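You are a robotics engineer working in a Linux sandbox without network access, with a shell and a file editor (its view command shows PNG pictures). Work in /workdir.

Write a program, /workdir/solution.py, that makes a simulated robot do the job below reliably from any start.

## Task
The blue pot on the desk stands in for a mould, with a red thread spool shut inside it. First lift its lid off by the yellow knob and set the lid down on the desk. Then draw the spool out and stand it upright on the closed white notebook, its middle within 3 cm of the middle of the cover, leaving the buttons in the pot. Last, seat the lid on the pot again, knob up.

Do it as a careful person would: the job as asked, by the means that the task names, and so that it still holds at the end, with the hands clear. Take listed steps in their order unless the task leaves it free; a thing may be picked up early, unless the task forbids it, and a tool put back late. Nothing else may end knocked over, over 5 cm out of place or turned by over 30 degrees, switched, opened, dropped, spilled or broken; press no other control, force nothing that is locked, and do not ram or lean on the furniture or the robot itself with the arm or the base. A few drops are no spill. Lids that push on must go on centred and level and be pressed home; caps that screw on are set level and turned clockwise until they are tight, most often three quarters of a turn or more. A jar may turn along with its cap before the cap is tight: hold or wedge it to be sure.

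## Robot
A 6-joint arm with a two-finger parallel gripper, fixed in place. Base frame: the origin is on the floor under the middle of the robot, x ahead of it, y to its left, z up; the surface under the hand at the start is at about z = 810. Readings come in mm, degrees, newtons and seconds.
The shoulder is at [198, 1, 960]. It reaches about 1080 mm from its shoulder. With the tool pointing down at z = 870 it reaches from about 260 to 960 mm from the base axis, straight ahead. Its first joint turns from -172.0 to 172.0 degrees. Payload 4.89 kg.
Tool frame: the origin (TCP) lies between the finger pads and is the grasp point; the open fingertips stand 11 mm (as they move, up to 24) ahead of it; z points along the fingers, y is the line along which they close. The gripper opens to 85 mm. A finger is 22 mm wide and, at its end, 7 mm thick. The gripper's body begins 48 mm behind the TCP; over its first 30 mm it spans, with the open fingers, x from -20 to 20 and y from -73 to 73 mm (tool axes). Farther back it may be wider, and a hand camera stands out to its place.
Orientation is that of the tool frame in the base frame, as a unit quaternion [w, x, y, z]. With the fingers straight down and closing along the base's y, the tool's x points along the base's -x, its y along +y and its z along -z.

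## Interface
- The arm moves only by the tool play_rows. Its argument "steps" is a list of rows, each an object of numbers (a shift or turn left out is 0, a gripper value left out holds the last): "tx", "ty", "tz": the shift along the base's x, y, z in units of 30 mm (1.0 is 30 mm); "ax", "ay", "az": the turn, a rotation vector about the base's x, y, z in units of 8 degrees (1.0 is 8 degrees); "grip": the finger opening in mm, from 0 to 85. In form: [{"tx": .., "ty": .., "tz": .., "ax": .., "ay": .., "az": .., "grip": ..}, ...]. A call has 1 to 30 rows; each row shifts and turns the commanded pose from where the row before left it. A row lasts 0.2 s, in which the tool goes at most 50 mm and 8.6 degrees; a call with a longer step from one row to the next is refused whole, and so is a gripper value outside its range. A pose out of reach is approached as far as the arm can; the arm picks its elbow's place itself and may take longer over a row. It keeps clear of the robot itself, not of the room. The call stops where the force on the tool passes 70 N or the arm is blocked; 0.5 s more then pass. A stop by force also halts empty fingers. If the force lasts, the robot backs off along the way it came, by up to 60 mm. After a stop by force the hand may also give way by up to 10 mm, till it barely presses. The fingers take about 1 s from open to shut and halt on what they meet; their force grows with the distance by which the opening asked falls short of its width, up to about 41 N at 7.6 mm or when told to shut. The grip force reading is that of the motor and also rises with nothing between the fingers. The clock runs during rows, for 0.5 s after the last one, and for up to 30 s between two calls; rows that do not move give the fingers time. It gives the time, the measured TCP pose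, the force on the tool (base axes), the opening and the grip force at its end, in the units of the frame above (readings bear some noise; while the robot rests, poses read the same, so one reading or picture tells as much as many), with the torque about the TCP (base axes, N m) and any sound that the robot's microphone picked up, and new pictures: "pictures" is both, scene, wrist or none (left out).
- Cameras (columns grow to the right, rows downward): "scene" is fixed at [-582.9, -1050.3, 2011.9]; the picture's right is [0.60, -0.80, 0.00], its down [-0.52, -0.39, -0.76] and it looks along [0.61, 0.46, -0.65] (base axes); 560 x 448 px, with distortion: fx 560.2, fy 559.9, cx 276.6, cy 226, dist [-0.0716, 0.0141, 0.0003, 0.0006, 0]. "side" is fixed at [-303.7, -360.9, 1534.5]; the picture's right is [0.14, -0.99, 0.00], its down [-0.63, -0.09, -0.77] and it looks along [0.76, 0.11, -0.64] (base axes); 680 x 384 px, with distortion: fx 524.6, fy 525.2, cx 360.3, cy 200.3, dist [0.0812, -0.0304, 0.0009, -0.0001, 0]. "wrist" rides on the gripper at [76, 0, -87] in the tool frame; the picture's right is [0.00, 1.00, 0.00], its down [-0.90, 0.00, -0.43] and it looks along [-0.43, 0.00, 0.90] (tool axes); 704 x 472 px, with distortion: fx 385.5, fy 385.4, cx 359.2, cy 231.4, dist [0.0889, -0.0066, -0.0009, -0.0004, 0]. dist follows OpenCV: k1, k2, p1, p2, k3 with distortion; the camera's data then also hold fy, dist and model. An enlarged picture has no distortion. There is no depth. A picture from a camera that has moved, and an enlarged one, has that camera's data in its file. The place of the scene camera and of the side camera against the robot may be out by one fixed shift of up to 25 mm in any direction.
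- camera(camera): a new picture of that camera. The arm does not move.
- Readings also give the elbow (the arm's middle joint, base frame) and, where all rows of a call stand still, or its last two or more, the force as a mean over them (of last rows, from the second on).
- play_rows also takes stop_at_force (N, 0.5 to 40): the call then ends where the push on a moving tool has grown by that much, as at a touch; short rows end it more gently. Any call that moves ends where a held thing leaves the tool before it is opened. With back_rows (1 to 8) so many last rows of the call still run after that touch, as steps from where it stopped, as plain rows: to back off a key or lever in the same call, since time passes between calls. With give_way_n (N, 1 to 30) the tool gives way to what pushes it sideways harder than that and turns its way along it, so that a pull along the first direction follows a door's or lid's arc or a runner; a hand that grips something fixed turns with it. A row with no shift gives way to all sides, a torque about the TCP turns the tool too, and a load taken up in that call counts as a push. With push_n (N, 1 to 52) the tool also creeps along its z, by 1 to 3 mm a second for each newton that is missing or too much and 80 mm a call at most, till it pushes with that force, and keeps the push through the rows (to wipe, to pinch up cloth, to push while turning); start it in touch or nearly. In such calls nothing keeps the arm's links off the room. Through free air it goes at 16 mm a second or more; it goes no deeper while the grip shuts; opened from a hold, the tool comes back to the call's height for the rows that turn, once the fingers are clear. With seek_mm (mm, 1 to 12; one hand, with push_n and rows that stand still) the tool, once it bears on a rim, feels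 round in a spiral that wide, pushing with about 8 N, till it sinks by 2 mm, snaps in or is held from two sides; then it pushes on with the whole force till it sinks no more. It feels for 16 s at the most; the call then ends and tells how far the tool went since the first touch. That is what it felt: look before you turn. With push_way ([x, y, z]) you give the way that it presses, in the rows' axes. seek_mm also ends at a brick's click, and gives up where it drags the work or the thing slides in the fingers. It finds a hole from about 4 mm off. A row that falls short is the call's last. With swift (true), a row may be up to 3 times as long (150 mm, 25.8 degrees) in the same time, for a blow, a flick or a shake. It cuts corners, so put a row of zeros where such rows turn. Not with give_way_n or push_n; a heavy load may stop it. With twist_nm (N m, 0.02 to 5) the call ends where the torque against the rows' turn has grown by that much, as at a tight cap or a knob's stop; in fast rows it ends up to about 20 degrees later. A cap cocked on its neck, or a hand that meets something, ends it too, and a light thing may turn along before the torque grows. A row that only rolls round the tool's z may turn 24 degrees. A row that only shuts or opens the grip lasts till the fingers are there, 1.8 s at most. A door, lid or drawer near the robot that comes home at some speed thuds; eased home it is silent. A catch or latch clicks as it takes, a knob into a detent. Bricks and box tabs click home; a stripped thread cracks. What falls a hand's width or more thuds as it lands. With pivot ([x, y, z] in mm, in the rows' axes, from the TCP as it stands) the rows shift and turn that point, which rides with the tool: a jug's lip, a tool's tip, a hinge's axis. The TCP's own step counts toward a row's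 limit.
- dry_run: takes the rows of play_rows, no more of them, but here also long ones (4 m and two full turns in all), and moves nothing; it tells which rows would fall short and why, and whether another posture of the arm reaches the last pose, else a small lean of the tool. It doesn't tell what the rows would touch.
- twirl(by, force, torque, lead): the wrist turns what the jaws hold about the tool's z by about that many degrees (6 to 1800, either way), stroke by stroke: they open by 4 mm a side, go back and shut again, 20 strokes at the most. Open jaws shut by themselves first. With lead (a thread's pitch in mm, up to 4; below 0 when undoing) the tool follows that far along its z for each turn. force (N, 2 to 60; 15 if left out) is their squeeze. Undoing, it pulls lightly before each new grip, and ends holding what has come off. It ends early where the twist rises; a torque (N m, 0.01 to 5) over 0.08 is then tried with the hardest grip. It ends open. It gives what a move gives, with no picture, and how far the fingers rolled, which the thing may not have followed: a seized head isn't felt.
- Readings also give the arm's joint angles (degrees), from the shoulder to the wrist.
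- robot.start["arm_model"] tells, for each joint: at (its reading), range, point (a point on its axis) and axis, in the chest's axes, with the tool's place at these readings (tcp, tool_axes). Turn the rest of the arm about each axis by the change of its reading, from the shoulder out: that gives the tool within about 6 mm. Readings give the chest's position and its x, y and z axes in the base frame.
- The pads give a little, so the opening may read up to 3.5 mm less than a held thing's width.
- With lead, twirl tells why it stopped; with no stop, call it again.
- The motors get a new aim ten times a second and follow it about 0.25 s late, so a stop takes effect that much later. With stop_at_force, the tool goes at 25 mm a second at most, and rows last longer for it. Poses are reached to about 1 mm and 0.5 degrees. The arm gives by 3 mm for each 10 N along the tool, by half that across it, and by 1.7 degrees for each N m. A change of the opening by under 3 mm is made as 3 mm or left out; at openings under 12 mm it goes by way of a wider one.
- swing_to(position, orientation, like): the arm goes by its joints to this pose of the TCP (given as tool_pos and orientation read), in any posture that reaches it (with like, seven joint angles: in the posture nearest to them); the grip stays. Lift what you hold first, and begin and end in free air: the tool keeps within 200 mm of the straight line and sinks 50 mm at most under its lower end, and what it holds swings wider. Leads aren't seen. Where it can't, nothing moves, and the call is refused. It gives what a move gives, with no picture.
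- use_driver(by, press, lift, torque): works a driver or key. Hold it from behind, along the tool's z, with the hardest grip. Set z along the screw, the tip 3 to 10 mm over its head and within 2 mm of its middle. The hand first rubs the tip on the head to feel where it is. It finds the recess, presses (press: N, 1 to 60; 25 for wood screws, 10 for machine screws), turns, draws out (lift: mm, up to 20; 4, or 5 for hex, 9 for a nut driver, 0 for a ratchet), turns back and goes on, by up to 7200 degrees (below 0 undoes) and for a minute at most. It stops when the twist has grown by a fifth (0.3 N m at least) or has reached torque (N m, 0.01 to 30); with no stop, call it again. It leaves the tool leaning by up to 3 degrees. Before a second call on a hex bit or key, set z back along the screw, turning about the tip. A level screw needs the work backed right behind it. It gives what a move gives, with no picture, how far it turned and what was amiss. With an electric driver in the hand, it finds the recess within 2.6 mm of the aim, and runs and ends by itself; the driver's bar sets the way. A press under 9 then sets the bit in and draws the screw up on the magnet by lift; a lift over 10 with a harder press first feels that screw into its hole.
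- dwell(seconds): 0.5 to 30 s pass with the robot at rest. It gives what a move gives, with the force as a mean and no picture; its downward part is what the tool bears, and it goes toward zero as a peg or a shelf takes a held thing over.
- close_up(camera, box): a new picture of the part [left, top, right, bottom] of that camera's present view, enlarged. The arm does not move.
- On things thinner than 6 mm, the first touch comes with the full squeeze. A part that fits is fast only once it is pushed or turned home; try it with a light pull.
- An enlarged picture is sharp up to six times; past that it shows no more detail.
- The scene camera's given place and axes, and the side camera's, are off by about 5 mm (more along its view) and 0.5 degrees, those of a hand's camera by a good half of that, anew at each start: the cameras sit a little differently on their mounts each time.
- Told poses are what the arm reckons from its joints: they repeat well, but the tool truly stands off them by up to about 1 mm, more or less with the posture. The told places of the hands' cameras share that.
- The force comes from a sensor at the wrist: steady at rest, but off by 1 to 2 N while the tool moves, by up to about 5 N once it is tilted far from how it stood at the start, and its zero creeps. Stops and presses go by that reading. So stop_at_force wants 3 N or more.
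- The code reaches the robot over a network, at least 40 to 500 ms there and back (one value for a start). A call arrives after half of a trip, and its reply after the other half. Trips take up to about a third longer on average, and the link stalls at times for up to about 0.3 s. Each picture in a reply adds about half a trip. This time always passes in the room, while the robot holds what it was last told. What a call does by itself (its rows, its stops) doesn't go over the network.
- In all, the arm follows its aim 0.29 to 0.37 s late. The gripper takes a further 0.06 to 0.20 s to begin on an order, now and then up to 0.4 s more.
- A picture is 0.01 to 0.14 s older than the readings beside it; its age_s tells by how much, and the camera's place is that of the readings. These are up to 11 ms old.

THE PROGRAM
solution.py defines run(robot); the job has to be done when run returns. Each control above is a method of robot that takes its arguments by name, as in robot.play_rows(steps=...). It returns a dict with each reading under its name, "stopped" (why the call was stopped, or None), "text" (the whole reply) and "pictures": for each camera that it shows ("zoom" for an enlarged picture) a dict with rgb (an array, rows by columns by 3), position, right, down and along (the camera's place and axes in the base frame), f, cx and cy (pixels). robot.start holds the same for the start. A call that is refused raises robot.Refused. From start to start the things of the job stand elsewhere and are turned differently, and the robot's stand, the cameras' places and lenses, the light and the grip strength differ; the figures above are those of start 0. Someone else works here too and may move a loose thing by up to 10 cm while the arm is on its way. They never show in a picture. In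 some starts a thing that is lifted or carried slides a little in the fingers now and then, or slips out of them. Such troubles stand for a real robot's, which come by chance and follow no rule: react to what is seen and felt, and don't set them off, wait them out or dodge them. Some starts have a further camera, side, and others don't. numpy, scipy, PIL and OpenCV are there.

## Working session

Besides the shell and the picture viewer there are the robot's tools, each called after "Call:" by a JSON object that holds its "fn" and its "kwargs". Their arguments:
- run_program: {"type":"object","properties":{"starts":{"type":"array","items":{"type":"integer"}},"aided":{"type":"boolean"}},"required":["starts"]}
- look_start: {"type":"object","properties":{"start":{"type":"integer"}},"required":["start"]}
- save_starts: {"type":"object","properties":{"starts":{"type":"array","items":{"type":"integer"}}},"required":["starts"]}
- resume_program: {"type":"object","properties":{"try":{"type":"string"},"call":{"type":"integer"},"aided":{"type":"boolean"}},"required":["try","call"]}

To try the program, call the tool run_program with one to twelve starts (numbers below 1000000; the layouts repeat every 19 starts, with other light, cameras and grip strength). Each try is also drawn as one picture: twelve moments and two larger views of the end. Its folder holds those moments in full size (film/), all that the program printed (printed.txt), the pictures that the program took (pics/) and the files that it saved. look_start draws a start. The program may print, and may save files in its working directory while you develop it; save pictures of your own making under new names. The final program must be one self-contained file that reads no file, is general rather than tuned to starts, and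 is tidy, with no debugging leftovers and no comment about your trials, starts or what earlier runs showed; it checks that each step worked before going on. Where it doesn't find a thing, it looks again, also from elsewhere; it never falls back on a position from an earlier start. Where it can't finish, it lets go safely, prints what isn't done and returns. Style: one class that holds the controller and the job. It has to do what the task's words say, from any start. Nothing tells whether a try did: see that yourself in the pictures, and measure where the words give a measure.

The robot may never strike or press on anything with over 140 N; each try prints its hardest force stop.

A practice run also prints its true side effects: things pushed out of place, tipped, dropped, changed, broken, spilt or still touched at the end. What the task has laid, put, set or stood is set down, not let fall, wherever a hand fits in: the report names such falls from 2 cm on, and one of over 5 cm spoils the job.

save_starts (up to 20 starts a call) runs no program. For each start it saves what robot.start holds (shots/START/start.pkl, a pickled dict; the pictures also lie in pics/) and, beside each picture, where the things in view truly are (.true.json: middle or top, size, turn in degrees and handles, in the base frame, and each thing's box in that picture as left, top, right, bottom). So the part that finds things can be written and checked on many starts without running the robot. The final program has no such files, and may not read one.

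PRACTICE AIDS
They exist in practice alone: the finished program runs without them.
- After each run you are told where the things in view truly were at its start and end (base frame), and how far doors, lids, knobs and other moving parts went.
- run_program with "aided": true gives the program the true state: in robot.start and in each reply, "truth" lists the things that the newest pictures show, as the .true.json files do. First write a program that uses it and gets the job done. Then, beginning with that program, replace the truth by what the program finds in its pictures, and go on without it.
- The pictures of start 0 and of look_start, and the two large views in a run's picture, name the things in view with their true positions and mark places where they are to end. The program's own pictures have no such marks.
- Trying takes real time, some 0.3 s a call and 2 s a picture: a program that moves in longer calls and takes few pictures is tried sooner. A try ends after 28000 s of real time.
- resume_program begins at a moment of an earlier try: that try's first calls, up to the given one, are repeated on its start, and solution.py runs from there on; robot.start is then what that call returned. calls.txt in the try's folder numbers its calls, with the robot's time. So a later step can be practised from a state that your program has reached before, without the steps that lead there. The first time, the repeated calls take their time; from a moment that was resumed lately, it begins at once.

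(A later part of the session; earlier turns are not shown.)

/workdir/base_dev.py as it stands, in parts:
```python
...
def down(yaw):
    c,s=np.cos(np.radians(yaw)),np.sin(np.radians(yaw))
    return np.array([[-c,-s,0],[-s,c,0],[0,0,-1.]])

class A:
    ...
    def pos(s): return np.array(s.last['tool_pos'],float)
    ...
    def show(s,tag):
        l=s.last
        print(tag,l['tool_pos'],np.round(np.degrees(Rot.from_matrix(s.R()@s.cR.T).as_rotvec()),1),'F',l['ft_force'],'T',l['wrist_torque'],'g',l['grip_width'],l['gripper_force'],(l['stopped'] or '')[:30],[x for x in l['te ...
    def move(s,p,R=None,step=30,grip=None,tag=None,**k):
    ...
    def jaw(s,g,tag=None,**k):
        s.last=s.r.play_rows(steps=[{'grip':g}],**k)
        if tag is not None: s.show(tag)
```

View /workdir/v.png

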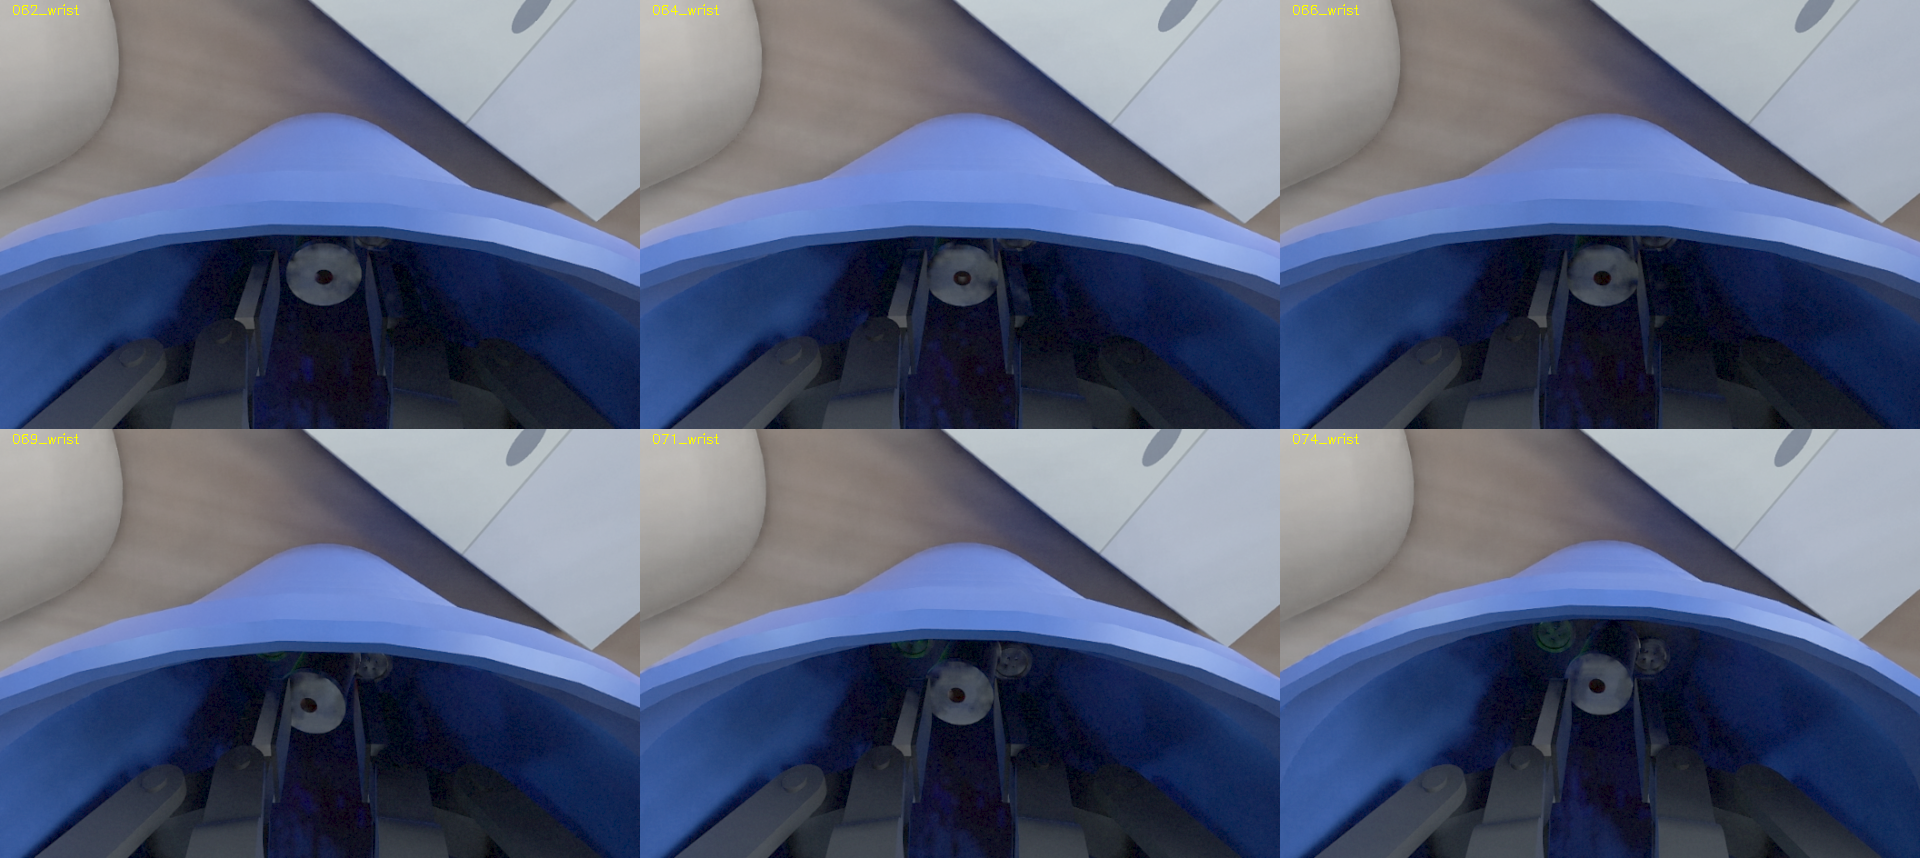

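```bash
cd /workdir && cat base_dev.py > solution.py; cat >> solution.py <<'E'
def sp(a):
    a.last=a.r.play_rows(steps=[{}],pictures='wrist')
    print('     ',[(t['name'][:6],t['centre'],t.get('tilt'),t['foot_top_z']) for t in a.last['truth'] if t['name'] in('thread spool',)])
def run(robot):
    a=A(robot)
    k=np.array([444,-390,0.]); yaw=-32
    a.move([k[0],k[1],1000],down(yaw),grip=33)
    a.move([k[0],k[1],890])
    for z in [884,878]:
        a.move([k[0],k[1],z],step=2,tag=f'cmd {z}')
    a.jaw(26,tag='jaw'); sp(a)
    for z in [880,882,885,890,900]:
        a.move([k[0],k[1],z],step=2,tag=f'cmd {z}'); sp(a)
    a.move([k[0],k[1],1030],step=10,tag='up'); sp(a)
    for i in range(4):
        a.last=robot.dwell(seconds=2); a.show('dwell')
    sp(a)
E
```

```text
(no output)
```

Call:
{"fn": "resume_program", "kwargs": {"try": "002_start6", "call": 17, "aided": true}}

```text
start 6: the program ran to its end; ended at 68 s after 23 calls; force stops 0; side effects: thread red is still touched; picture: runs/006_start6/film.png
truly, at the start (base frame, mm): pot lid middle [444.0, -390.0, 960.0], turned -135.0 degrees; wall desk top top [619.0, -124.0, 810.0], turned -135.0 degrees; notebook middle [396.0, -279.0, 819.0], turned -67.0 degrees; pot middle [444.0, -390.0, 875.0], turned -135.0 degrees; crumpled tissue middle [284.0, -432.0, 957.0], turned -125.0 degrees; crumpled tissue middle [314.0, -499.0, 945.0], turned -161.0 degrees; crumpled tissue middle [307.0, -457.0, 904.0], turned -131.0 degrees; water bottle middle [505.0, -372.0, 1491.0], turned -75.0 degrees; desk bin middle [296.0, -463.0, 882.0], turned -127.0 degrees; notebook cover middle [397.0, -282.0, 828.0], turned to -0.0 degrees (shut 0.0, open 170.0); remote plus key middle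 [325.0, -230.0, 829.0], slid to -0.0 (shut 0.0, open 2.0); remote power key middle [338.0, -211.0, 829.0], slid to -0.0 (shut 0.0, open 2.0); remote minus key middle [314.0, -212.0, 829.0], slid to -0.0 (shut 0.0, open 2.0); remote control middle [331.0, -215.0, 819.0], turned -60.0 degrees; crumpled tissue middle [297.0, -461.0, 847.0], turned -135.0 degrees; swab box lid middle [455.0, -80.0, 837.0], turned -147.0 degrees
truly, at the end (base frame, mm): pot lid middle [712.0, -174.0, 835.0], turned -135.0 degrees; wall desk top top [619.0, -124.0, 810.0], turned -135.0 degrees; thread spool middle [444.0, -390.0, 990.0], turned -135.0 degrees; notebook middle [396.0, -279.0, 819.0], turned -67.0 degrees; pot middle [444.0, -390.0, 875.0], turned -135.0 degrees; crumpled tissue middle [284.0, -432.0, 957.0], turned -125.0 degrees; crumpled tissue middle [314.0, -499.0, 945.0], turned -161.0 degrees; crumpled tissue middle [307.0, -457.0, 904.0], turned -131.0 degrees; spare button middle [462.0, -407.0, 816.0], turned -115.0 degrees; spare button middle [460.0, -372.0, 816.0], turned -95.0 degrees; spare button middle [426.0, -375.0, 816.0], turned -76.0 degrees; spare button middle [427.0, -407.0, 816.0], turned -135.0 degrees; desk bin middle [296.0, -463.0, 882.0], turned -127.0 degrees; notebook cover middle [397.0, -282.0, 828.0], turned to -0.0 degrees (shut 0.0, open 170.0); crumpled tissue middle [297.0, -461.0, 847.0], turned -135.0 degrees; remote power key middle [338.0, -211.0, 829.0], slid to -0.0 (shut 0.0, open 2.0)
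truly, parts that move: notebook cover turns from 0 (shut) to 170 (open) degrees: -0 at the start, -0 to -0 on the way, -0 at the end; remote plus key slides from 0 (shut) to 2 (open) mm: -0 at the start, -0 to -0 on the way, -0 at the end; remote power key slides from 0 (shut) to 2 (open) mm: -0 at the start, -0 to -0 on the way, -0 at the end; remote minus key slides from 0 (shut) to 2 (open) mm: -0 at the start, -0 to -0 on the way, -0 at the end; right desk drawer slides from 0 (shut) to 290 (open) mm: 0 at the start, 0 to 0 on the way, 0 at the end
cmd 884 [443.7, -390.0, 884.3] [ 0.1  0.2 -0.3] F [-0.4, -0.1, 0.7] T [0.03, -0.07, 0.01] g 33.3 0.0  
cmd 878 [443.9, -390.5, 879.1] [ 0.1  0.2 -0.3] F [-0.3, -0.5, 2.5] T [0.03, -0.01, 0.0] g 33.3 0.0  
jaw [443.9, -390.4, 878.1] [ 0.2  0.2 -0.3] F [-0.5, 0.1, 0.3] T [-0.02, -0.08, 0.0] g 27.9 17.2  
      [('thread', [444.0, -390.0, 838.0], 1, [816.0, 860.0])]
cmd 880 [443.8, -390.2, 879.8] [ 0.2  0.2 -0.3] F [-0.7, -0.4, 0.6] T [0.04, -0.13, -0.01] g 27.9 17.3  
      [('thread', [444.0, -390.0, 840.0], 1, [818.0, 862.0])]
cmd 882 [444.0, -390.3, 881.7] [ 0.2  0.2 -0.3] F [-0.2, -0.2, 0.0] T [0.0, -0.06, 0.01] g 27.9 17.4  
      [('thread', [444.0, -390.0, 842.0], 1, [820.0, 864.0])]
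cmd 885 [443.9, -390.4, 884.9] [ 0.2  0.2 -0.3] F [-0.8, -0.4, -0.1] T [0.04, -0.13, -0.02] g 27.9 17.0  
      [('thread', [444.0, -390.0, 845.0], 1, [823.0, 867.0])]
cmd 890 [444.1, -390.5, 890.4] [ 0.2  0.2 -0.3] F [-0.1, -0.6, -0.5] T [0.07, -0.04, -0.02] g 27.9 17.3  
      [('thread', [444.0, -390.0, 851.0], 1, [829.0, 872.0])]
cmd 900 [443.9, -390.4, 900.6] [ 0.2  0.2 -0.3] F [-0.3, -0.4, 0.2] T [0.08, -0.06, -0.02] g 27.9 17.3  
      [('thread', [444.0, -390.0, 861.0], 1, [839.0, 882.0])]
up [443.8, -390.2, 1030.4] [ 0.2  0.2 -0.3] F [-0.5, -0.4, -0.8] T [0.06, -0.1, -0.02] g 27.9 16.5  
      [('thread', [444.0, -390.0, 990.0], 1, [969.0, 1012.0])]
dwell [443.9, -390.3, 1030.3] [ 0.2  0.2 -0.3] F [-0.5, -0.6, -0.9] T [0.08, -0.1, -0.02] g 27.9 16.7  
dwell [443.9, -390.3, 1030.4] [ 0.2  0.2 -0.3] F [-0.5, -0.3, -0.3] T [0.05, -0.1, -0.01] g 27.9 17.4  
dwell [443.9, -390.3, 1030.4] [ 0.2  0.2 -0.3] F [0.0, -0.7, -0.5] T [0.11, -0.03, -0.01] g 27.9 17.1  
dwell [443.9, -390.3, 1030.3] [ 0.2  0.2 -0.3] F [-0.2, -0.5, -0.3] T [0.09, -0.06, -0.02] g 27.9 17.0  
      [('thread', [444.0, -390.0, 990.0], 1, [969.0, 1012.0])]
```

```bash
cd /workdir && cat base_dev.py > solution.py; cat >> solution.py <<'E'
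class B(A):
    T={}
    def upd(s,tag=''):
        out=[]
        for t in s.last.get('truth',[]):
            n=t['name']
            if n in('crumpled tissue','spare button') or 'swab' in n or 'key' in n or 'centre' not in t: 
                s.T[n]=t; continue
            o=s.T.get(n)
            if o is None and n=='thread spool' or o is not None and (np.abs(np.subtract(o['centre'],t['centre'])).max()>1.5 or abs(o.get('tilt',0)-t.get('tilt',0))>2):
                out.append((n,t['centre'],t.get('yaw'),t.get('tilt')))
            s.T[n]=t
        l=s.last
        print(f"{tag} t={l['clock']} {l['tool_pos']} Fz={l['ft_force'][2]} g={l['grip_width']}/{l['gripper_force']}",(l['stopped'] or '')[:45],out or '',[x for x in l['text'].split('\n') if x.split(':')[0] not in l] or '')
        s.log.append({'tag':tag,'truth':l.get('truth'),**{k:l[k] for k in('tool_pos','orientation','grip_width','clock')},'pics':l.get('pictures')})
    def go(s,p,yaw,tag,pic='wrist',**k):
        s.move(p,down(yaw),pictures=pic,**k); s.upd(tag)
def run(robot):
    import pickle
    a=B(robot); a.T={}; a.log=[]; a.upd('start'); T=a.T
    d=T['wall desk top']; yaw=d['yaw']+90
    u=np.array([np.cos(np.radians(d['yaw'])),np.sin(np.radians(d['yaw'])),0]); v=np.array([-u[1],u[0],0]); o=np.array([*d['top'][:2],0])
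    Z=lambda p,z:np.array([p[0],p[1],z])
    knob=lambda:np.array(T['pot lid']['handles'][0])
    a.move(Z(a.pos(),1045),down(yaw))
    a.go(Z(knob()-v*130,1045),yaw,'survey0')
    a.go(Z(knob()-v*130-u*220,1045),yaw,'survey1')
    a.go(Z(knob(),1045),yaw-80,'cal0')
    a.go(Z(knob(),1045),yaw+80,'cal1')
    a.go(Z(knob(),1045),yaw,'cal2')
    a.go(Z(knob(),1005),yaw,'cal3',grip=45)
    k=knob()
    a.go(Z(k,989),yaw,'atknob')
    a.jaw(0,pictures='wrist'); a.upd('shut')
    a.go(Z(k,1025),yaw,'lidup',step=10)
    s=o+u*(-40)+v*100
    a.go(Z(s,1025),yaw,'lidover')
    a.go(Z(s,875),yaw,'lidlow',pic='none')
    a.go(Z(s,850),yaw,'liddown',pic='none',step=3,stop_at_force=4)
    a.jaw(50)
    a.go(Z(s,1045),yaw,'lidleft')
    a.go(Z(T['pot']['centre'],1045),yaw,'pot0')
    y2=T['pot']['yaw']+90+13
    a.go(Z(T['pot']['centre'],980),y2,'pot1',grip=34)
    print('   ',[t['centre'] for t in a.last['truth'] if t['name']=='spare button'])
    k=np.array(T['thread spool']['centre'])
    a.go(Z(k,900),y2,'pot2')
    a.move(Z(k,884),step=5)
    a.go(Z(k,878.5),y2,'pot3',step=2)
    a.jaw(26,pictures='wrist'); a.upd('pinch')
    a.go(Z(k,890),y2,'lift0',step=5)
    a.go(Z(k,1030),y2,'lift1')
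    if a.last['grip_width']>27:
        n=T['notebook']['centre']
        w=np.array(T['pot']['centre'])-n; y3=np.degrees(np.arctan2(w[1],w[0]))
        y3=yaw+np.clip((y3-yaw+180)%360-180,-90,90)
        a.go(Z(n,1030),yaw,'book0')
        n=T['notebook']['centre']
        a.go(Z(n,905),yaw,'book1')
        a.go(Z(n,875),yaw,'book2',step=3,stop_at_force=3)
        a.jaw(45,pictures='wrist'); a.upd('open')
        a.go(Z(n,1045),yaw,'book3')
    else: a.jaw(45)
    a.go(Z(T['pot']['centre'],1045),yaw,'pot4')
    a.go(Z(knob(),1045),yaw,'lid0')
    a.go(Z(knob(),900),yaw,'lid1')
    k=knob()
    a.go(k+[0,0,14],yaw,'lid2',pic='none')
    a.jaw(0)
    a.go(Z(k,1025),yaw,'lid3')
    p=T['pot']['centre']
    a.go(Z(p,1025),yaw,'lid4')
    p=T['pot']['centre']
    a.move(Z(p,1000))
    a.go(Z(p,975),yaw,'lid5',step=3,stop_at_force=5)
    a.jaw(50)
    a.go(Z(p,1045),yaw,'end')
    pickle.dump(a.log,open('log.pkl','wb'))
E
```

```text
(no output)
```

Call:
{"fn": "run_program", "kwargs": {"starts": [0,1,2,3,4,5,7,8,11,13,16,17], "aided": true}}

```text
start 0: the program ran to its end; ended at 87 s after 39 calls; force stops 0; side effects: thread red tipped; thread red was dropped, not set down; picture: runs/007_start0/film.png
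truly, at the start (base frame, mm): pot lid middle [444.0, -390.0, 960.0], turned -135.0 degrees; wall desk top top [619.0, -124.0, 810.0], turned -135.0 degrees; notebook middle [538.0, -283.0, 819.0], turned -129.0 degrees; pot middle [444.0, -390.0, 875.0], turned -135.0 degrees; crumpled tissue middle [284.0, -432.0, 957.0], turned -125.0 degrees; crumpled tissue middle [314.0, -499.0, 945.0], turned -161.0 degrees; crumpled tissue middle [307.0, -457.0, 904.0], turned -131.0 degrees; desk bin middle [296.0, -463.0, 882.0], turned -127.0 degrees; crumpled tissue middle [297.0, -461.0, 847.0], turned -135.0 degrees; remote plus key middle [325.0, -230.0, 829.0], slid to -0.0 (shut 0.0, open 2.0); remote minus key middle [314.0, -212.0, 829.0], slid to -0.0 (shut 0.0, open 2.0); remote power key middle [338.0, -211.0, 829.0], slid to -0.0 (shut 0.0, open 2.0); remote control middle [331.0, -215.0, 819.0], turned -60.0 degrees; water bottle middle [505.0, -372.0, 1491.0], turned -75.0 degrees
truly, at the end (base frame, mm): pot lid middle [447.0, -391.0, 960.0], turned -139.0 degrees; wall desk top top [619.0, -124.0, 810.0], turned -135.0 degrees; thread spool middle [632.0, -196.0, 824.0], turned 153.0 degrees; notebook middle [538.0, -283.0, 819.0], turned -129.0 degrees; pot middle [445.0, -390.0, 875.0], turned -135.0 degrees; crumpled tissue middle [284.0, -432.0, 957.0], turned -125.0 degrees; crumpled tissue middle [314.0, -499.0, 945.0], turned -161.0 degrees; crumpled tissue middle [307.0, -457.0, 904.0], turned -131.0 degrees; desk bin middle [296.0, -463.0, 882.0], turned -127.0 degrees; notebook cover middle [537.0, -285.0, 828.0], turned to -0.0 degrees (shut 0.0, open 170.0); remote plus key middle [325.0, -230.0, 829.0], slid to -0.0 (shut 0.0, open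 2.0); remote power key middle [338.0, -211.0, 829.0], slid to -0.0 (shut 0.0, open 2.0); remote control middle [331.0, -215.0, 819.0], turned -60.0 degrees; remote minus key middle [314.0, -212.0, 829.0], slid to -0.0 (shut 0.0, open 2.0); lip balm middle [546.0, -144.0, 817.0], turned -147.0 degrees; right desk drawer middle [360.0, -266.0, 707.0], slid to 0.0 (shut 0.0, open 290.0)
truly, parts that move: remote plus key slides from 0 (shut) to 2 (open) mm: -0 at the start, -0 to -0 on the way, -0 at the end; remote minus key slides from 0 (shut) to 2 (open) mm: -0 at the start, -0 to -0 on the way, -0 at the end; remote power key slides from 0 (shut) to 2 (open) mm: -0 at the start, -0 to -0 on the way, -0 at the end; right desk drawer slides from 0 (shut) to 290 (open) mm: 0 at the start, 0 to 0 on the way, 0 at the end; notebook cover turns from 0 (shut) to 170 (open) degrees: -0 at the start, -0 to -0 on the way, -0 at the end; left desk drawer slides from 0 (shut) to 290 (open) mm: 0 at the start, 0 to 0 on the way, 0 at the end
 [443.6, -390.3, 1004.6] Fz=0.3 g=45.2/0.1   
atknob t=20.8 [443.4, -390.4, 988.6] Fz=0.2 g=45.2/0.0   
shut t=22.6 [443.4, -390.3, 988.9] Fz=0.6 g=22.3/40.5   
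lidup t=24.4 [443.4, -390.0, 1025.3] Fz=-0.4 g=22.3/40.9  [('pot lid', [445.0, -390.0, 996.0], -135.0, 0)] 
lidover t=28.0 [717.4, -166.6, 1024.5] Fz=-0.1 g=22.0/40.5  [('pot lid', [719.0, -165.0, 996.0], -136.0, 2)] 
lidlow t=29.9 [717.6, -166.6, 874.1] Fz=-0.4 g=22.0/40.9  [('pot lid', [719.0, -165.0, 845.0], -136.0, 2)] 
liddown t=31.9 [717.3, -166.9, 865.0] Fz=0.9 g=22.3/40.9 stopped in row 5: the force on the tool chang [('pot lid', [719.0, -165.0, 836.0], -136.0, 1)] 
lidleft t=35.6 [717.1, -166.6, 1045.7] Fz=-0.3 g=49.6/0.0   
pot0 t=38.9 [443.0, -390.2, 1045.3] Fz=0.2 g=49.6/0.0  [('thread spool', [444.0, -390.0, 839.0], -135.0, 0)] 
pot1 t=40.6 [443.4, -389.9, 979.3] Fz=0.3 g=33.6/0.1   
    [[460.0, -373.0, 816.0], [426.0, -375.0, 816.0], [461.0, -406.0, 816.0], [427.0, -407.0, 816.0]]
pot2 t=42.3 [443.3, -390.0, 900.1] Fz=0.0 g=33.6/0.2   
pot3 t=45.5 [443.2, -390.3, 879.2] Fz=2.8 g=33.6/0.0   
pinch t=47.0 [443.0, -390.0, 878.4] Fz=0.3 g=28.1/18.9   
lift0 t=48.5 [443.1, -389.8, 889.7] Fz=-0.7 g=28.1/19.0  [('thread spool', [445.0, -389.0, 850.0], -135.0, 1)] 
lift1 t=50.5 [443.1, -389.5, 1030.1] Fz=-0.2 g=28.1/19.5  [('thread spool', [445.0, -389.0, 990.0], -135.0, 1)] 
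book0 t=52.5 [538.0, -282.8, 1029.7] Fz=-0.2 g=27.5/19.2  [('thread spool', [539.0, -282.0, 989.0], -146.0, 0)] 
book1 t=54.0 [537.6, -283.3, 948.2] Fz=0.2 g=26.1/0.0 stopped in row 4: the held thing left the too [('thread spool', [625.0, -194.0, 827.0], 141.0, 97)] 
book2 t=60.0 [537.5, -283.2, 875.8] Fz=0.4 g=26.1/0.1  [('thread spool', [632.0, -196.0, 824.0], 153.0, 90)] 
open t=61.6 [537.5, -283.1, 875.9] Fz=0.1 g=45.2/0.0   
book3 t=63.9 [537.0, -282.6, 1046.0] Fz=0.0 g=45.2/0.1   
pot4 t=65.9 [443.9, -390.4, 1045.9] Fz=0.2 g=45.2/0.0   
lid0 t=69.5 [718.5, -164.1, 1045.9] Fz=0.5 g=45.2/0.2   
lid1 t=71.5 [718.2, -164.6, 900.9] Fz=0.1 g=45.2/0.0   
lid2 t=72.9 [718.2, -164.5, 864.7] Fz=0.5 g=45.2/0.0   
lid3 t=76.7 [717.7, -164.3, 1025.3] Fz=-0.1 g=22.3/41.1  [('pot lid', [720.0, -163.0, 995.0], -137.0, 0)] 
lid4 t=80.1 [443.8, -390.5, 1025.4] Fz=0.1 g=22.0/41.1  [('pot lid', [446.0, -391.0, 996.0], -139.0, 1)] 
lid5 t=83.5 [444.2, -390.5, 989.7] Fz=0.3 g=22.0/40.8 stopped in row 7: the force on the tool chang [('pot lid', [447.0, -391.0, 960.0], -139.0, 0)] 
end t=86.6 [444.0, -390.4, 1045.4] Fz=0.3 g=50.5/0.0

start 1: the program ran to its end; ended at 85 s after 39 calls; force stops 0; side effects: none; picture: runs/007_start1/film.png
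truly, at the start (base frame, mm): pot lid middle [409.0, -426.0, 960.0], turned -135.0 degrees; wall desk top top [583.0, -159.0, 810.0], turned -135.0 degrees; notebook middle [360.0, -315.0, 819.0], turned -67.0 degrees; pot middle [409.0, -426.0, 875.0], turned -135.0 degrees; crumpled tissue middle [248.0, -468.0, 957.0], turned -125.0 degrees; crumpled tissue middle [279.0, -535.0, 945.0], turned -161.0 degrees; crumpled tissue middle [272.0, -492.0, 904.0], turned -131.0 degrees; desk bin middle [261.0, -498.0, 882.0], turned -127.0 degrees; crumpled tissue middle [261.0, -497.0, 847.0], turned -135.0 degrees; remote plus key middle [290.0, -266.0, 829.0], slid to -0.0 (shut 0.0, open 2.0); remote minus key middle [279.0, -248.0, 829.0], slid to -0.0 (shut 0.0, open 2.0); remote power key middle [303.0, -246.0, 829.0], slid to -0.0 (shut 0.0, open 2.0); remote control middle [296.0, -250.0, 819.0], turned -60.0 degrees; notebook cover middle [361.0, -317.0, 828.0], turned to -0.0 degrees (shut 0.0, open 170.0)
truly, at the end (base frame, mm): pot lid middle [409.0, -427.0, 960.0], turned -135.0 degrees; wall desk top top [583.0, -159.0, 810.0], turned -135.0 degrees; thread spool middle [360.0, -316.0, 850.0], turned -148.0 degrees; notebook middle [360.0, -315.0, 819.0], turned -67.0 degrees; pot middle [409.0, -426.0, 875.0], turned -135.0 degrees; crumpled tissue middle [248.0, -468.0, 957.0], turned -125.0 degrees; crumpled tissue middle [279.0, -535.0, 945.0], turned -161.0 degrees; crumpled tissue middle [272.0, -492.0, 904.0], turned -131.0 degrees; desk bin middle [261.0, -498.0, 882.0], turned -127.0 degrees; notebook cover middle [361.0, -317.0, 828.0], turned to -0.0 degrees (shut 0.0, open 170.0); crumpled tissue middle [261.0, -497.0, 847.0], turned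 -135.0 degrees; remote plus key middle [290.0, -266.0, 829.0], slid to -0.0 (shut 0.0, open 2.0); remote power key middle [303.0, -246.0, 829.0], slid to -0.0 (shut 0.0, open 2.0); remote control middle [296.0, -250.0, 819.0], turned -60.0 degrees; remote minus key middle [279.0, -248.0, 829.0], slid to -0.0 (shut 0.0, open 2.0); lip balm middle [511.0, -180.0, 817.0], turned -147.0 degrees
truly, parts that move: remote plus key slides from 0 (shut) to 2 (open) mm: -0 at the start, -0 to -0 on the way, -0 at the end; remote minus key slides from 0 (shut) to 2 (open) mm: -0 at the start, -0 to -0 on the way, -0 at the end; remote power key slides from 0 (shut) to 2 (open) mm: -0 at the start, -0 to -0 on the way, -0 at the end; notebook cover turns from 0 (shut) to 170 (open) degrees: -0 at the start, -0 to -0 on the way, -0 at the end; right desk drawer slides from 0 (shut) to 290 (open) mm: 0 at the start, 0 to 0 on the way, 0 at the end; light switch turns from -5 (shut) to 5 (open) degrees: 5 at the start, 5 to 5 on the way, 5 at the end; left desk drawer slides from 0 (shut) to 290 (open) mm: 0 at the start, 0 to 0 on the way, 0 at the end
19.9 [408.2, -425.9, 1005.0] Fz=0.8 g=45.4/0.2   
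atknob t=21.1 [408.4, -426.2, 990.0] Fz=0.7 g=45.4/0.0   
shut t=22.9 [408.4, -426.1, 989.5] Fz=0.8 g=22.3/27.9   
lidup t=24.7 [408.4, -425.8, 1025.2] Fz=-0.4 g=22.3/27.9  [('pot lid', [408.0, -426.0, 996.0], -135.0, 0)] 
lidover t=28.1 [680.9, -201.8, 1025.5] Fz=0.1 g=22.3/28.2  [('pot lid', [681.0, -202.0, 996.0], -135.0, 0)] 
lidlow t=30.1 [680.9, -201.9, 875.7] Fz=0.1 g=22.3/28.0  [('pot lid', [681.0, -202.0, 846.0], -135.0, 0)] 
liddown t=32.2 [681.3, -201.9, 864.4] Fz=1.4 g=22.3/28.1 stopped in row 7: the force on the tool chang [('pot lid', [681.0, -202.0, 835.0], -135.0, 0)] 
lidleft t=35.9 [681.0, -201.9, 1045.0] Fz=0.3 g=50.4/0.0   
pot0 t=39.3 [408.4, -426.5, 1044.5] Fz=0.1 g=50.4/0.0  [('thread spool', [409.0, -426.0, 839.0], -135.0, 0)] 
pot1 t=40.9 [408.3, -426.5, 980.0] Fz=0.9 g=34.6/0.1   
    [[392.0, -442.0, 816.0], [391.0, -411.0, 816.0], [426.0, -442.0, 816.0], [424.0, -408.0, 816.0]]
pot2 t=42.5 [408.6, -426.0, 900.2] Fz=0.8 g=34.6/0.1   
pot3 t=45.8 [408.7, -426.1, 879.1] Fz=3.1 g=34.6/0.1   
pinch t=47.9 [408.5, -425.8, 877.8] Fz=0.9 g=28.1/15.0   
lift0 t=49.5 [408.5, -426.0, 889.6] Fz=0.0 g=28.1/14.8  [('thread spool', [409.0, -426.0, 850.0], -135.0, 1)] 
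lift1 t=51.5 [408.1, -425.9, 1029.4] Fz=0.0 g=28.1/15.3  [('thread spool', [408.0, -426.0, 990.0], -135.0, 1)] 
book0 t=53.5 [359.4, -314.7, 1029.3] Fz=0.3 g=28.1/15.2  [('thread spool', [359.0, -315.0, 990.0], -148.0, 1)] 
book1 t=55.5 [359.6, -315.2, 904.4] Fz=0.1 g=28.1/14.8  [('thread spool', [360.0, -315.0, 865.0], -148.0, 1)] 
book2 t=57.8 [360.2, -316.0, 890.0] Fz=1.6 g=28.1/15.1 stopped in row 7: the force on the tool chang [('thread spool', [360.0, -316.0, 850.0], -148.0, 0)] 
open t=59.4 [359.2, -315.1, 890.0] Fz=0.7 g=44.6/0.0   
book3 t=61.7 [359.0, -314.8, 1044.5] Fz=0.2 g=44.6/0.1   
pot4 t=63.7 [408.8, -426.6, 1044.3] Fz=0.1 g=44.6/0.0   
lid0 t=67.1 [681.0, -201.4, 1044.6] Fz=0.3 g=44.6/0.0   
lid1 t=69.2 [680.9, -201.3, 900.0] Fz=0.5 g=44.6/0.0   
lid2 t=70.6 [680.9, -201.2, 863.8] Fz=0.4 g=44.6/0.1   
lid3 t=74.7 [680.7, -201.8, 1024.5] Fz=-0.6 g=22.3/28.0  [('pot lid', [681.0, -203.0, 995.0], -135.0, 0)] 
lid4 t=78.1 [407.8, -426.1, 1024.5] Fz=0.0 g=22.3/27.8  [('pot lid', [409.0, -427.0, 995.0], -135.0, 0)] 
lid5 t=81.3 [408.3, -426.0, 989.1] Fz=1.3 g=22.3/27.3 stopped in row 6: the force on the tool chang [('pot lid', [409.0, -427.0, 960.0], -135.0, 0)] 
end t=84.4 [408.1, -425.7, 1044.7] Fz=0.1 g=50.4/0.2

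start 2: the program ran to its end; ended at 75 s after 39 calls; force stops 0; side effects: none; picture: runs/007_start2/film.png
truly, at the start (base frame, mm): pot lid middle [515.0, -390.0, 960.0], turned -135.0 degrees; wall desk top top [689.0, -124.0, 810.0], turned -135.0 degrees; notebook middle [467.0, -279.0, 819.0], turned -67.0 degrees; pot middle [515.0, -390.0, 875.0], turned -135.0 degrees; crumpled tissue middle [354.0, -432.0, 957.0], turned -125.0 degrees; crumpled tissue middle [385.0, -499.0, 945.0], turned -161.0 degrees; crumpled tissue middle [378.0, -457.0, 904.0], turned -131.0 degrees; desk bin middle [367.0, -463.0, 882.0], turned -127.0 degrees; crumpled tissue middle [367.0, -461.0, 847.0], turned -135.0 degrees; notebook cover middle [468.0, -282.0, 828.0], turned to -0.0 degrees (shut 0.0, open 170.0); remote plus key middle [396.0, -230.0, 829.0], slid to -0.0 (shut 0.0, open 2.0); remote minus key middle [385.0, -212.0, 829.0], slid to -0.0 (shut 0.0, open 2.0); water bottle middle [576.0, -372.0, 1491.0], turned -75.0 degrees; remote power key middle [409.0, -211.0, 829.0], slid to -0.0 (shut 0.0, open 2.0); remote control middle [402.0, -215.0, 819.0], turned -60.0 degrees
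truly, at the end (base frame, mm): pot lid middle [514.0, -390.0, 960.0], turned -136.0 degrees; wall desk top top [689.0, -124.0, 810.0], turned -135.0 degrees; thread spool middle [467.0, -280.0, 850.0], turned -148.0 degrees; notebook middle [467.0, -279.0, 819.0], turned -67.0 degrees; pot middle [515.0, -390.0, 875.0], turned -135.0 degrees; crumpled tissue middle [354.0, -432.0, 957.0], turned -125.0 degrees; crumpled tissue middle [385.0, -499.0, 945.0], turned -161.0 degrees; crumpled tissue middle [378.0, -457.0, 904.0], turned -131.0 degrees; desk bin middle [367.0, -463.0, 882.0], turned -127.0 degrees; notebook cover middle [468.0, -282.0, 828.0], turned to -0.0 degrees (shut 0.0, open 170.0); crumpled tissue middle [367.0, -461.0, 847.0], turned -135.0 degrees; remote plus key middle [396.0, -230.0, 829.0], slid to -0.0 (shut 0.0, open 2.0); remote power key middle [409.0, -211.0, 829.0], slid to -0.0 (shut 0.0, open 2.0); remote control middle [402.0, -215.0, 819.0], turned -60.0 degrees; remote minus key middle [385.0, -212.0, 829.0], slid to -0.0 (shut 0.0, open 2.0); lip balm middle [617.0, -144.0, 817.0], turned -147.0 degrees
truly, parts that move: notebook cover turns from 0 (shut) to 170 (open) degrees: -0 at the start, -0 to -0 on the way, -0 at the end; remote plus key slides from 0 (shut) to 2 (open) mm: -0 at the start, -0 to -0 on the way, -0 at the end; remote minus key slides from 0 (shut) to 2 (open) mm: -0 at the start, -0 to -0 on the way, -0 at the end; remote power key slides from 0 (shut) to 2 (open) mm: -0 at the start, -0 to -0 on the way, -0 at the end; right desk drawer slides from 0 (shut) to 290 (open) mm: 0 at the start, 0 to 0 on the way, 0 at the end; left desk drawer slides from 0 (shut) to 290 (open) mm: 0 at the start, 0 to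 0 on the way, 0 at the end
-390.5, 1004.7] Fz=-0.3 g=45.2/0.2   
atknob t=19.3 [514.5, -390.5, 988.8] Fz=0.3 g=45.2/0.1   
shut t=20.8 [514.5, -390.5, 988.8] Fz=0.5 g=22.4/24.8   
lidup t=22.4 [514.3, -390.4, 1024.8] Fz=-0.4 g=22.4/24.7  [('pot lid', [515.0, -390.0, 996.0], -135.0, 0)] 
lidover t=25.5 [786.5, -166.9, 1025.1] Fz=-0.8 g=22.4/24.7  [('pot lid', [787.0, -167.0, 997.0], -135.0, 0)] 
lidlow t=27.3 [786.4, -167.2, 874.8] Fz=-0.8 g=22.4/24.7  [('pot lid', [787.0, -167.0, 846.0], -135.0, 0)] 
liddown t=29.1 [786.4, -167.0, 863.6] Fz=0.4 g=22.4/24.8 stopped in row 7: the force on the tool chang [('pot lid', [787.0, -167.0, 835.0], -135.0, 0)] 
lidleft t=32.6 [786.3, -166.9, 1044.4] Fz=-0.5 g=50.3/0.0   
pot0 t=35.7 [514.4, -390.5, 1044.7] Fz=0.0 g=50.3/0.0  [('thread spool', [515.0, -390.0, 839.0], -135.0, 0)] 
pot1 t=37.1 [514.0, -390.3, 979.2] Fz=-0.3 g=34.3/0.0   
    [[497.0, -375.0, 816.0], [498.0, -407.0, 816.0], [531.0, -373.0, 816.0], [532.0, -406.0, 816.0]]
pot2 t=38.4 [513.9, -390.5, 899.5] Fz=-0.2 g=34.3/0.1   
pot3 t=41.2 [514.2, -390.3, 879.0] Fz=2.5 g=34.3/0.0   
pinch t=43.0 [514.1, -390.0, 877.7] Fz=0.5 g=27.9/18.3   
lift0 t=44.4 [514.3, -390.5, 889.8] Fz=-0.5 g=27.9/18.3  [('thread spool', [515.0, -391.0, 850.0], -135.0, 0)] 
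lift1 t=46.1 [514.3, -390.4, 1029.7] Fz=-0.7 g=27.9/18.1  [('thread spool', [515.0, -391.0, 990.0], -135.0, 0)] 
book0 t=47.9 [466.3, -279.0, 1029.2] Fz=-0.1 g=27.9/18.2  [('thread spool', [467.0, -280.0, 990.0], -148.0, 1)] 
book1 t=49.6 [466.6, -279.7, 904.2] Fz=-0.6 g=27.9/17.7  [('thread spool', [467.0, -280.0, 865.0], -148.0, 1)] 
book2 t=51.7 [466.4, -279.6, 889.8] Fz=0.8 g=27.9/18.1 stopped in row 7: the force on the tool chang [('thread spool', [467.0, -280.0, 850.0], -148.0, 0)] 
open t=53.0 [466.4, -279.5, 889.8] Fz=0.2 g=44.9/0.1   
book3 t=54.9 [466.1, -279.4, 1045.3] Fz=0.4 g=44.9/0.1   
pot4 t=56.7 [514.4, -390.7, 1045.4] Fz=0.1 g=44.9/0.1   
lid0 t=59.8 [786.4, -166.5, 1045.7] Fz=-0.3 g=44.9/0.1   
lid1 t=61.6 [787.1, -167.2, 899.8] Fz=0.0 g=44.9/0.1   
lid2 t=62.7 [786.9, -166.9, 864.2] Fz=-0.5 g=44.9/0.1   
lid3 t=66.1 [786.7, -166.7, 1024.8] Fz=-0.8 g=22.4/25.2  [('pot lid', [787.0, -166.0, 996.0], -135.0, 0)] 
lid4 t=69.3 [514.2, -390.0, 1025.0] Fz=-0.3 g=22.1/25.0  [('pot lid', [513.0, -390.0, 997.0], -136.0, 3)] 
lid5 t=72.2 [514.3, -390.7, 987.3] Fz=0.4 g=22.1/24.9 stopped in row 7: the force on the tool chang [('pot lid', [514.0, -390.0, 960.0], -136.0, 0)] 
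end t=74.7 [514.2, -390.3, 1045.6] Fz=0.1 g=50.3/0.0

start 3: the program ran to its end; ended at 76 s after 39 calls; force stops 0; side effects: none; picture: runs/007_start3/film.png
truly, at the start (base frame, mm): pot lid middle [444.0, -390.0, 960.0], turned -135.0 degrees; wall desk top top [619.0, -124.0, 810.0], turned -135.0 degrees; notebook middle [396.0, -280.0, 819.0], turned -67.0 degrees; pot middle [444.0, -390.0, 875.0], turned -135.0 degrees; crumpled tissue middle [283.0, -433.0, 957.0], turned -125.0 degrees; crumpled tissue middle [314.0, -500.0, 945.0], turned -161.0 degrees; crumpled tissue middle [307.0, -457.0, 904.0], turned -131.0 degrees; desk bin middle [296.0, -463.0, 882.0], turned -127.0 degrees; crumpled tissue middle [296.0, -462.0, 847.0], turned -135.0 degrees
truly, at the end (base frame, mm): pot lid middle [444.0, -391.0, 960.0], turned -135.0 degrees; wall desk top top [619.0, -124.0, 810.0], turned -135.0 degrees; thread spool middle [396.0, -281.0, 850.0], turned -148.0 degrees; notebook middle [396.0, -280.0, 819.0], turned -67.0 degrees; pot middle [444.0, -390.0, 875.0], turned -135.0 degrees; crumpled tissue middle [283.0, -433.0, 957.0], turned -125.0 degrees; crumpled tissue middle [314.0, -500.0, 945.0], turned -161.0 degrees; crumpled tissue middle [307.0, -457.0, 904.0], turned -131.0 degrees; desk bin middle [296.0, -463.0, 882.0], turned -127.0 degrees; notebook cover middle [397.0, -282.0, 828.0], turned to -0.0 degrees (shut 0.0, open 170.0); remote plus key middle [325.0, -231.0, 829.0], slid to -0.0 (shut 0.0, open 2.0); remote power key middle [338.0, -211.0, 829.0], slid to -0.0 (shut 0.0, open 2.0); remote control middle [331.0, -215.0, 819.0], turned -60.0 degrees; remote minus key middle [314.0, -212.0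, 829.0], slid to -0.0 (shut 0.0, open 2.0); lip balm middle [546.0, -144.0, 817.0], turned -147.0 degrees; right desk drawer middle [360.0, -266.0, 707.0], slid to 0.0 (shut 0.0, open 290.0)
truly, parts that move: remote plus key slides from 0 (shut) to 2 (open) mm: -0 at the start, -0 to -0 on the way, -0 at the end; notebook cover turns from 0 (shut) to 170 (open) degrees: -0 at the start, -0 to -0 on the way, -0 at the end; remote minus key slides from 0 (shut) to 2 (open) mm: -0 at the start, -0 to -0 on the way, -0 at the end; remote power key slides from 0 (shut) to 2 (open) mm: -0 at the start, -0 to -0 on the way, -0 at the end; right desk drawer slides from 0 (shut) to 290 (open) mm: 0 at the start, 0 to 0 on the way, 0 at the end; light switch turns from -5 (shut) to 5 (open) degrees: 5 at the start, 5 to 5 on the way, 5 at the end; left desk drawer slides from 0 (shut) to 290 (open) mm: 0 at the start, 0 to 0 on the way, 0 at the end
7, -390.1, 1005.5] Fz=0.3 g=45.1/0.1   
atknob t=20.0 [443.7, -390.1, 988.7] Fz=0.6 g=45.1/0.1   
shut t=21.6 [443.7, -390.1, 988.7] Fz=0.7 g=22.3/22.5   
lidup t=23.1 [443.6, -390.0, 1024.8] Fz=-1.2 g=22.3/23.0  [('pot lid', [444.0, -390.0, 996.0], -135.0, 0)] 
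lidover t=26.3 [716.6, -166.2, 1025.4] Fz=-0.4 g=22.3/22.8  [('pot lid', [717.0, -166.0, 996.0], -135.0, 0)] 
lidlow t=28.1 [716.5, -167.2, 875.2] Fz=0.0 g=22.3/23.2  [('pot lid', [717.0, -168.0, 846.0], -135.0, 0)] 
liddown t=30.0 [716.2, -167.0, 863.8] Fz=0.7 g=22.3/23.1 stopped in row 7: the force on the tool chang [('pot lid', [717.0, -167.0, 835.0], -135.0, 0)] 
lidleft t=33.6 [716.8, -166.9, 1045.0] Fz=-0.4 g=50.9/0.1   
pot0 t=36.8 [443.3, -390.1, 1045.1] Fz=0.1 g=50.4/0.0  [('thread spool', [444.0, -390.0, 839.0], -135.0, 0)] 
pot1 t=38.1 [443.4, -390.1, 980.0] Fz=0.3 g=33.6/0.0   
    [[426.0, -375.0, 816.0], [427.0, -407.0, 816.0], [460.0, -373.0, 816.0], [461.0, -406.0, 816.0]]
pot2 t=39.5 [442.6, -390.0, 899.8] Fz=0.2 g=33.6/0.1   
pot3 t=42.4 [443.2, -389.8, 878.6] Fz=0.7 g=33.6/0.1   
pinch t=43.9 [443.2, -389.8, 878.4] Fz=0.6 g=28.1/17.2   
lift0 t=45.3 [443.2, -389.5, 889.6] Fz=-0.8 g=28.1/17.3  [('thread spool', [444.0, -390.0, 850.0], -135.0, 0)] 
lift1 t=47.0 [443.3, -389.7, 1029.9] Fz=-0.4 g=28.1/17.3  [('thread spool', [444.0, -390.0, 990.0], -135.0, 0)] 
book0 t=48.8 [395.0, -279.6, 1029.7] Fz=-0.5 g=28.1/17.8  [('thread spool', [396.0, -280.0, 990.0], -148.0, 0)] 
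book1 t=50.5 [395.0, -280.0, 904.6] Fz=-0.4 g=28.1/17.7  [('thread spool', [395.0, -281.0, 864.0], -148.0, 0)] 
book2 t=52.6 [395.4, -280.1, 890.2] Fz=1.0 g=28.1/17.2 stopped in row 7: the force on the tool chang [('thread spool', [396.0, -281.0, 850.0], -148.0, 0)] 
open t=53.9 [395.4, -280.1, 890.2] Fz=0.4 g=44.9/0.1   
book3 t=55.9 [395.2, -280.0, 1044.7] Fz=-0.4 g=44.9/0.0   
pot4 t=57.7 [443.2, -390.0, 1044.8] Fz=0.1 g=44.9/0.1   
lid0 t=60.8 [717.0, -166.2, 1045.2] Fz=-0.6 g=44.9/0.1   
lid1 t=62.6 [716.8, -167.0, 900.2] Fz=0.4 g=44.9/0.0   
lid2 t=63.7 [716.6, -167.0, 864.2] Fz=0.7 g=44.9/0.1   
lid3 t=67.0 [716.2, -166.8, 1025.2] Fz=-0.6 g=22.3/22.8  [('pot lid', [717.0, -168.0, 996.0], -135.0, 0)] 
lid4 t=70.2 [443.1, -390.4, 1025.1] Fz=-0.2 g=22.3/22.9  [('pot lid', [444.0, -391.0, 996.0], -135.0, 0)] 
lid5 t=73.0 [443.5, -390.4, 989.1] Fz=1.2 g=22.3/22.9 stopped in row 7: the force on the tool chang [('pot lid', [444.0, -391.0, 960.0], -135.0, 0)] 
end t=75.5 [443.1, -389.5, 1045.1] Fz=-0.4 g=50.9/0.0

start 4: the program ran to its end; ended at 76 s after 39 calls; force stops 0; side effects: none; picture: runs/007_start4/film.png
truly, at the start (base frame, mm): pot lid middle [409.0, -426.0, 960.0], turned -135.0 degrees; wall desk top top [583.0, -159.0, 810.0], turned -135.0 degrees; notebook middle [360.0, -315.0, 819.0], turned -67.0 degrees; pot middle [409.0, -426.0, 875.0], turned -135.0 degrees; crumpled tissue middle [248.0, -468.0, 957.0], turned -125.0 degrees; crumpled tissue middle [279.0, -535.0, 945.0], turned -161.0 degrees; crumpled tissue middle [272.0, -492.0, 904.0], turned -131.0 degrees; desk bin middle [261.0, -498.0, 882.0], turned -127.0 degrees; crumpled tissue middle [261.0, -497.0, 847.0], turned -135.0 degrees; remote plus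 key middle [290.0, -266.0, 829.0], slid to -0.0 (shut 0.0, open 2.0); remote minus key middle [279.0, -248.0, 829.0], slid to -0.0 (shut 0.0, open 2.0); notebook cover middle [361.0, -317.0, 828.0], turned to -0.0 degrees (shut 0.0, open 170.0); remote power key middle [303.0, -246.0, 829.0], slid to -0.0 (shut 0.0, open 2.0); remote control middle [296.0, -250.0, 819.0], turned -60.0 degrees
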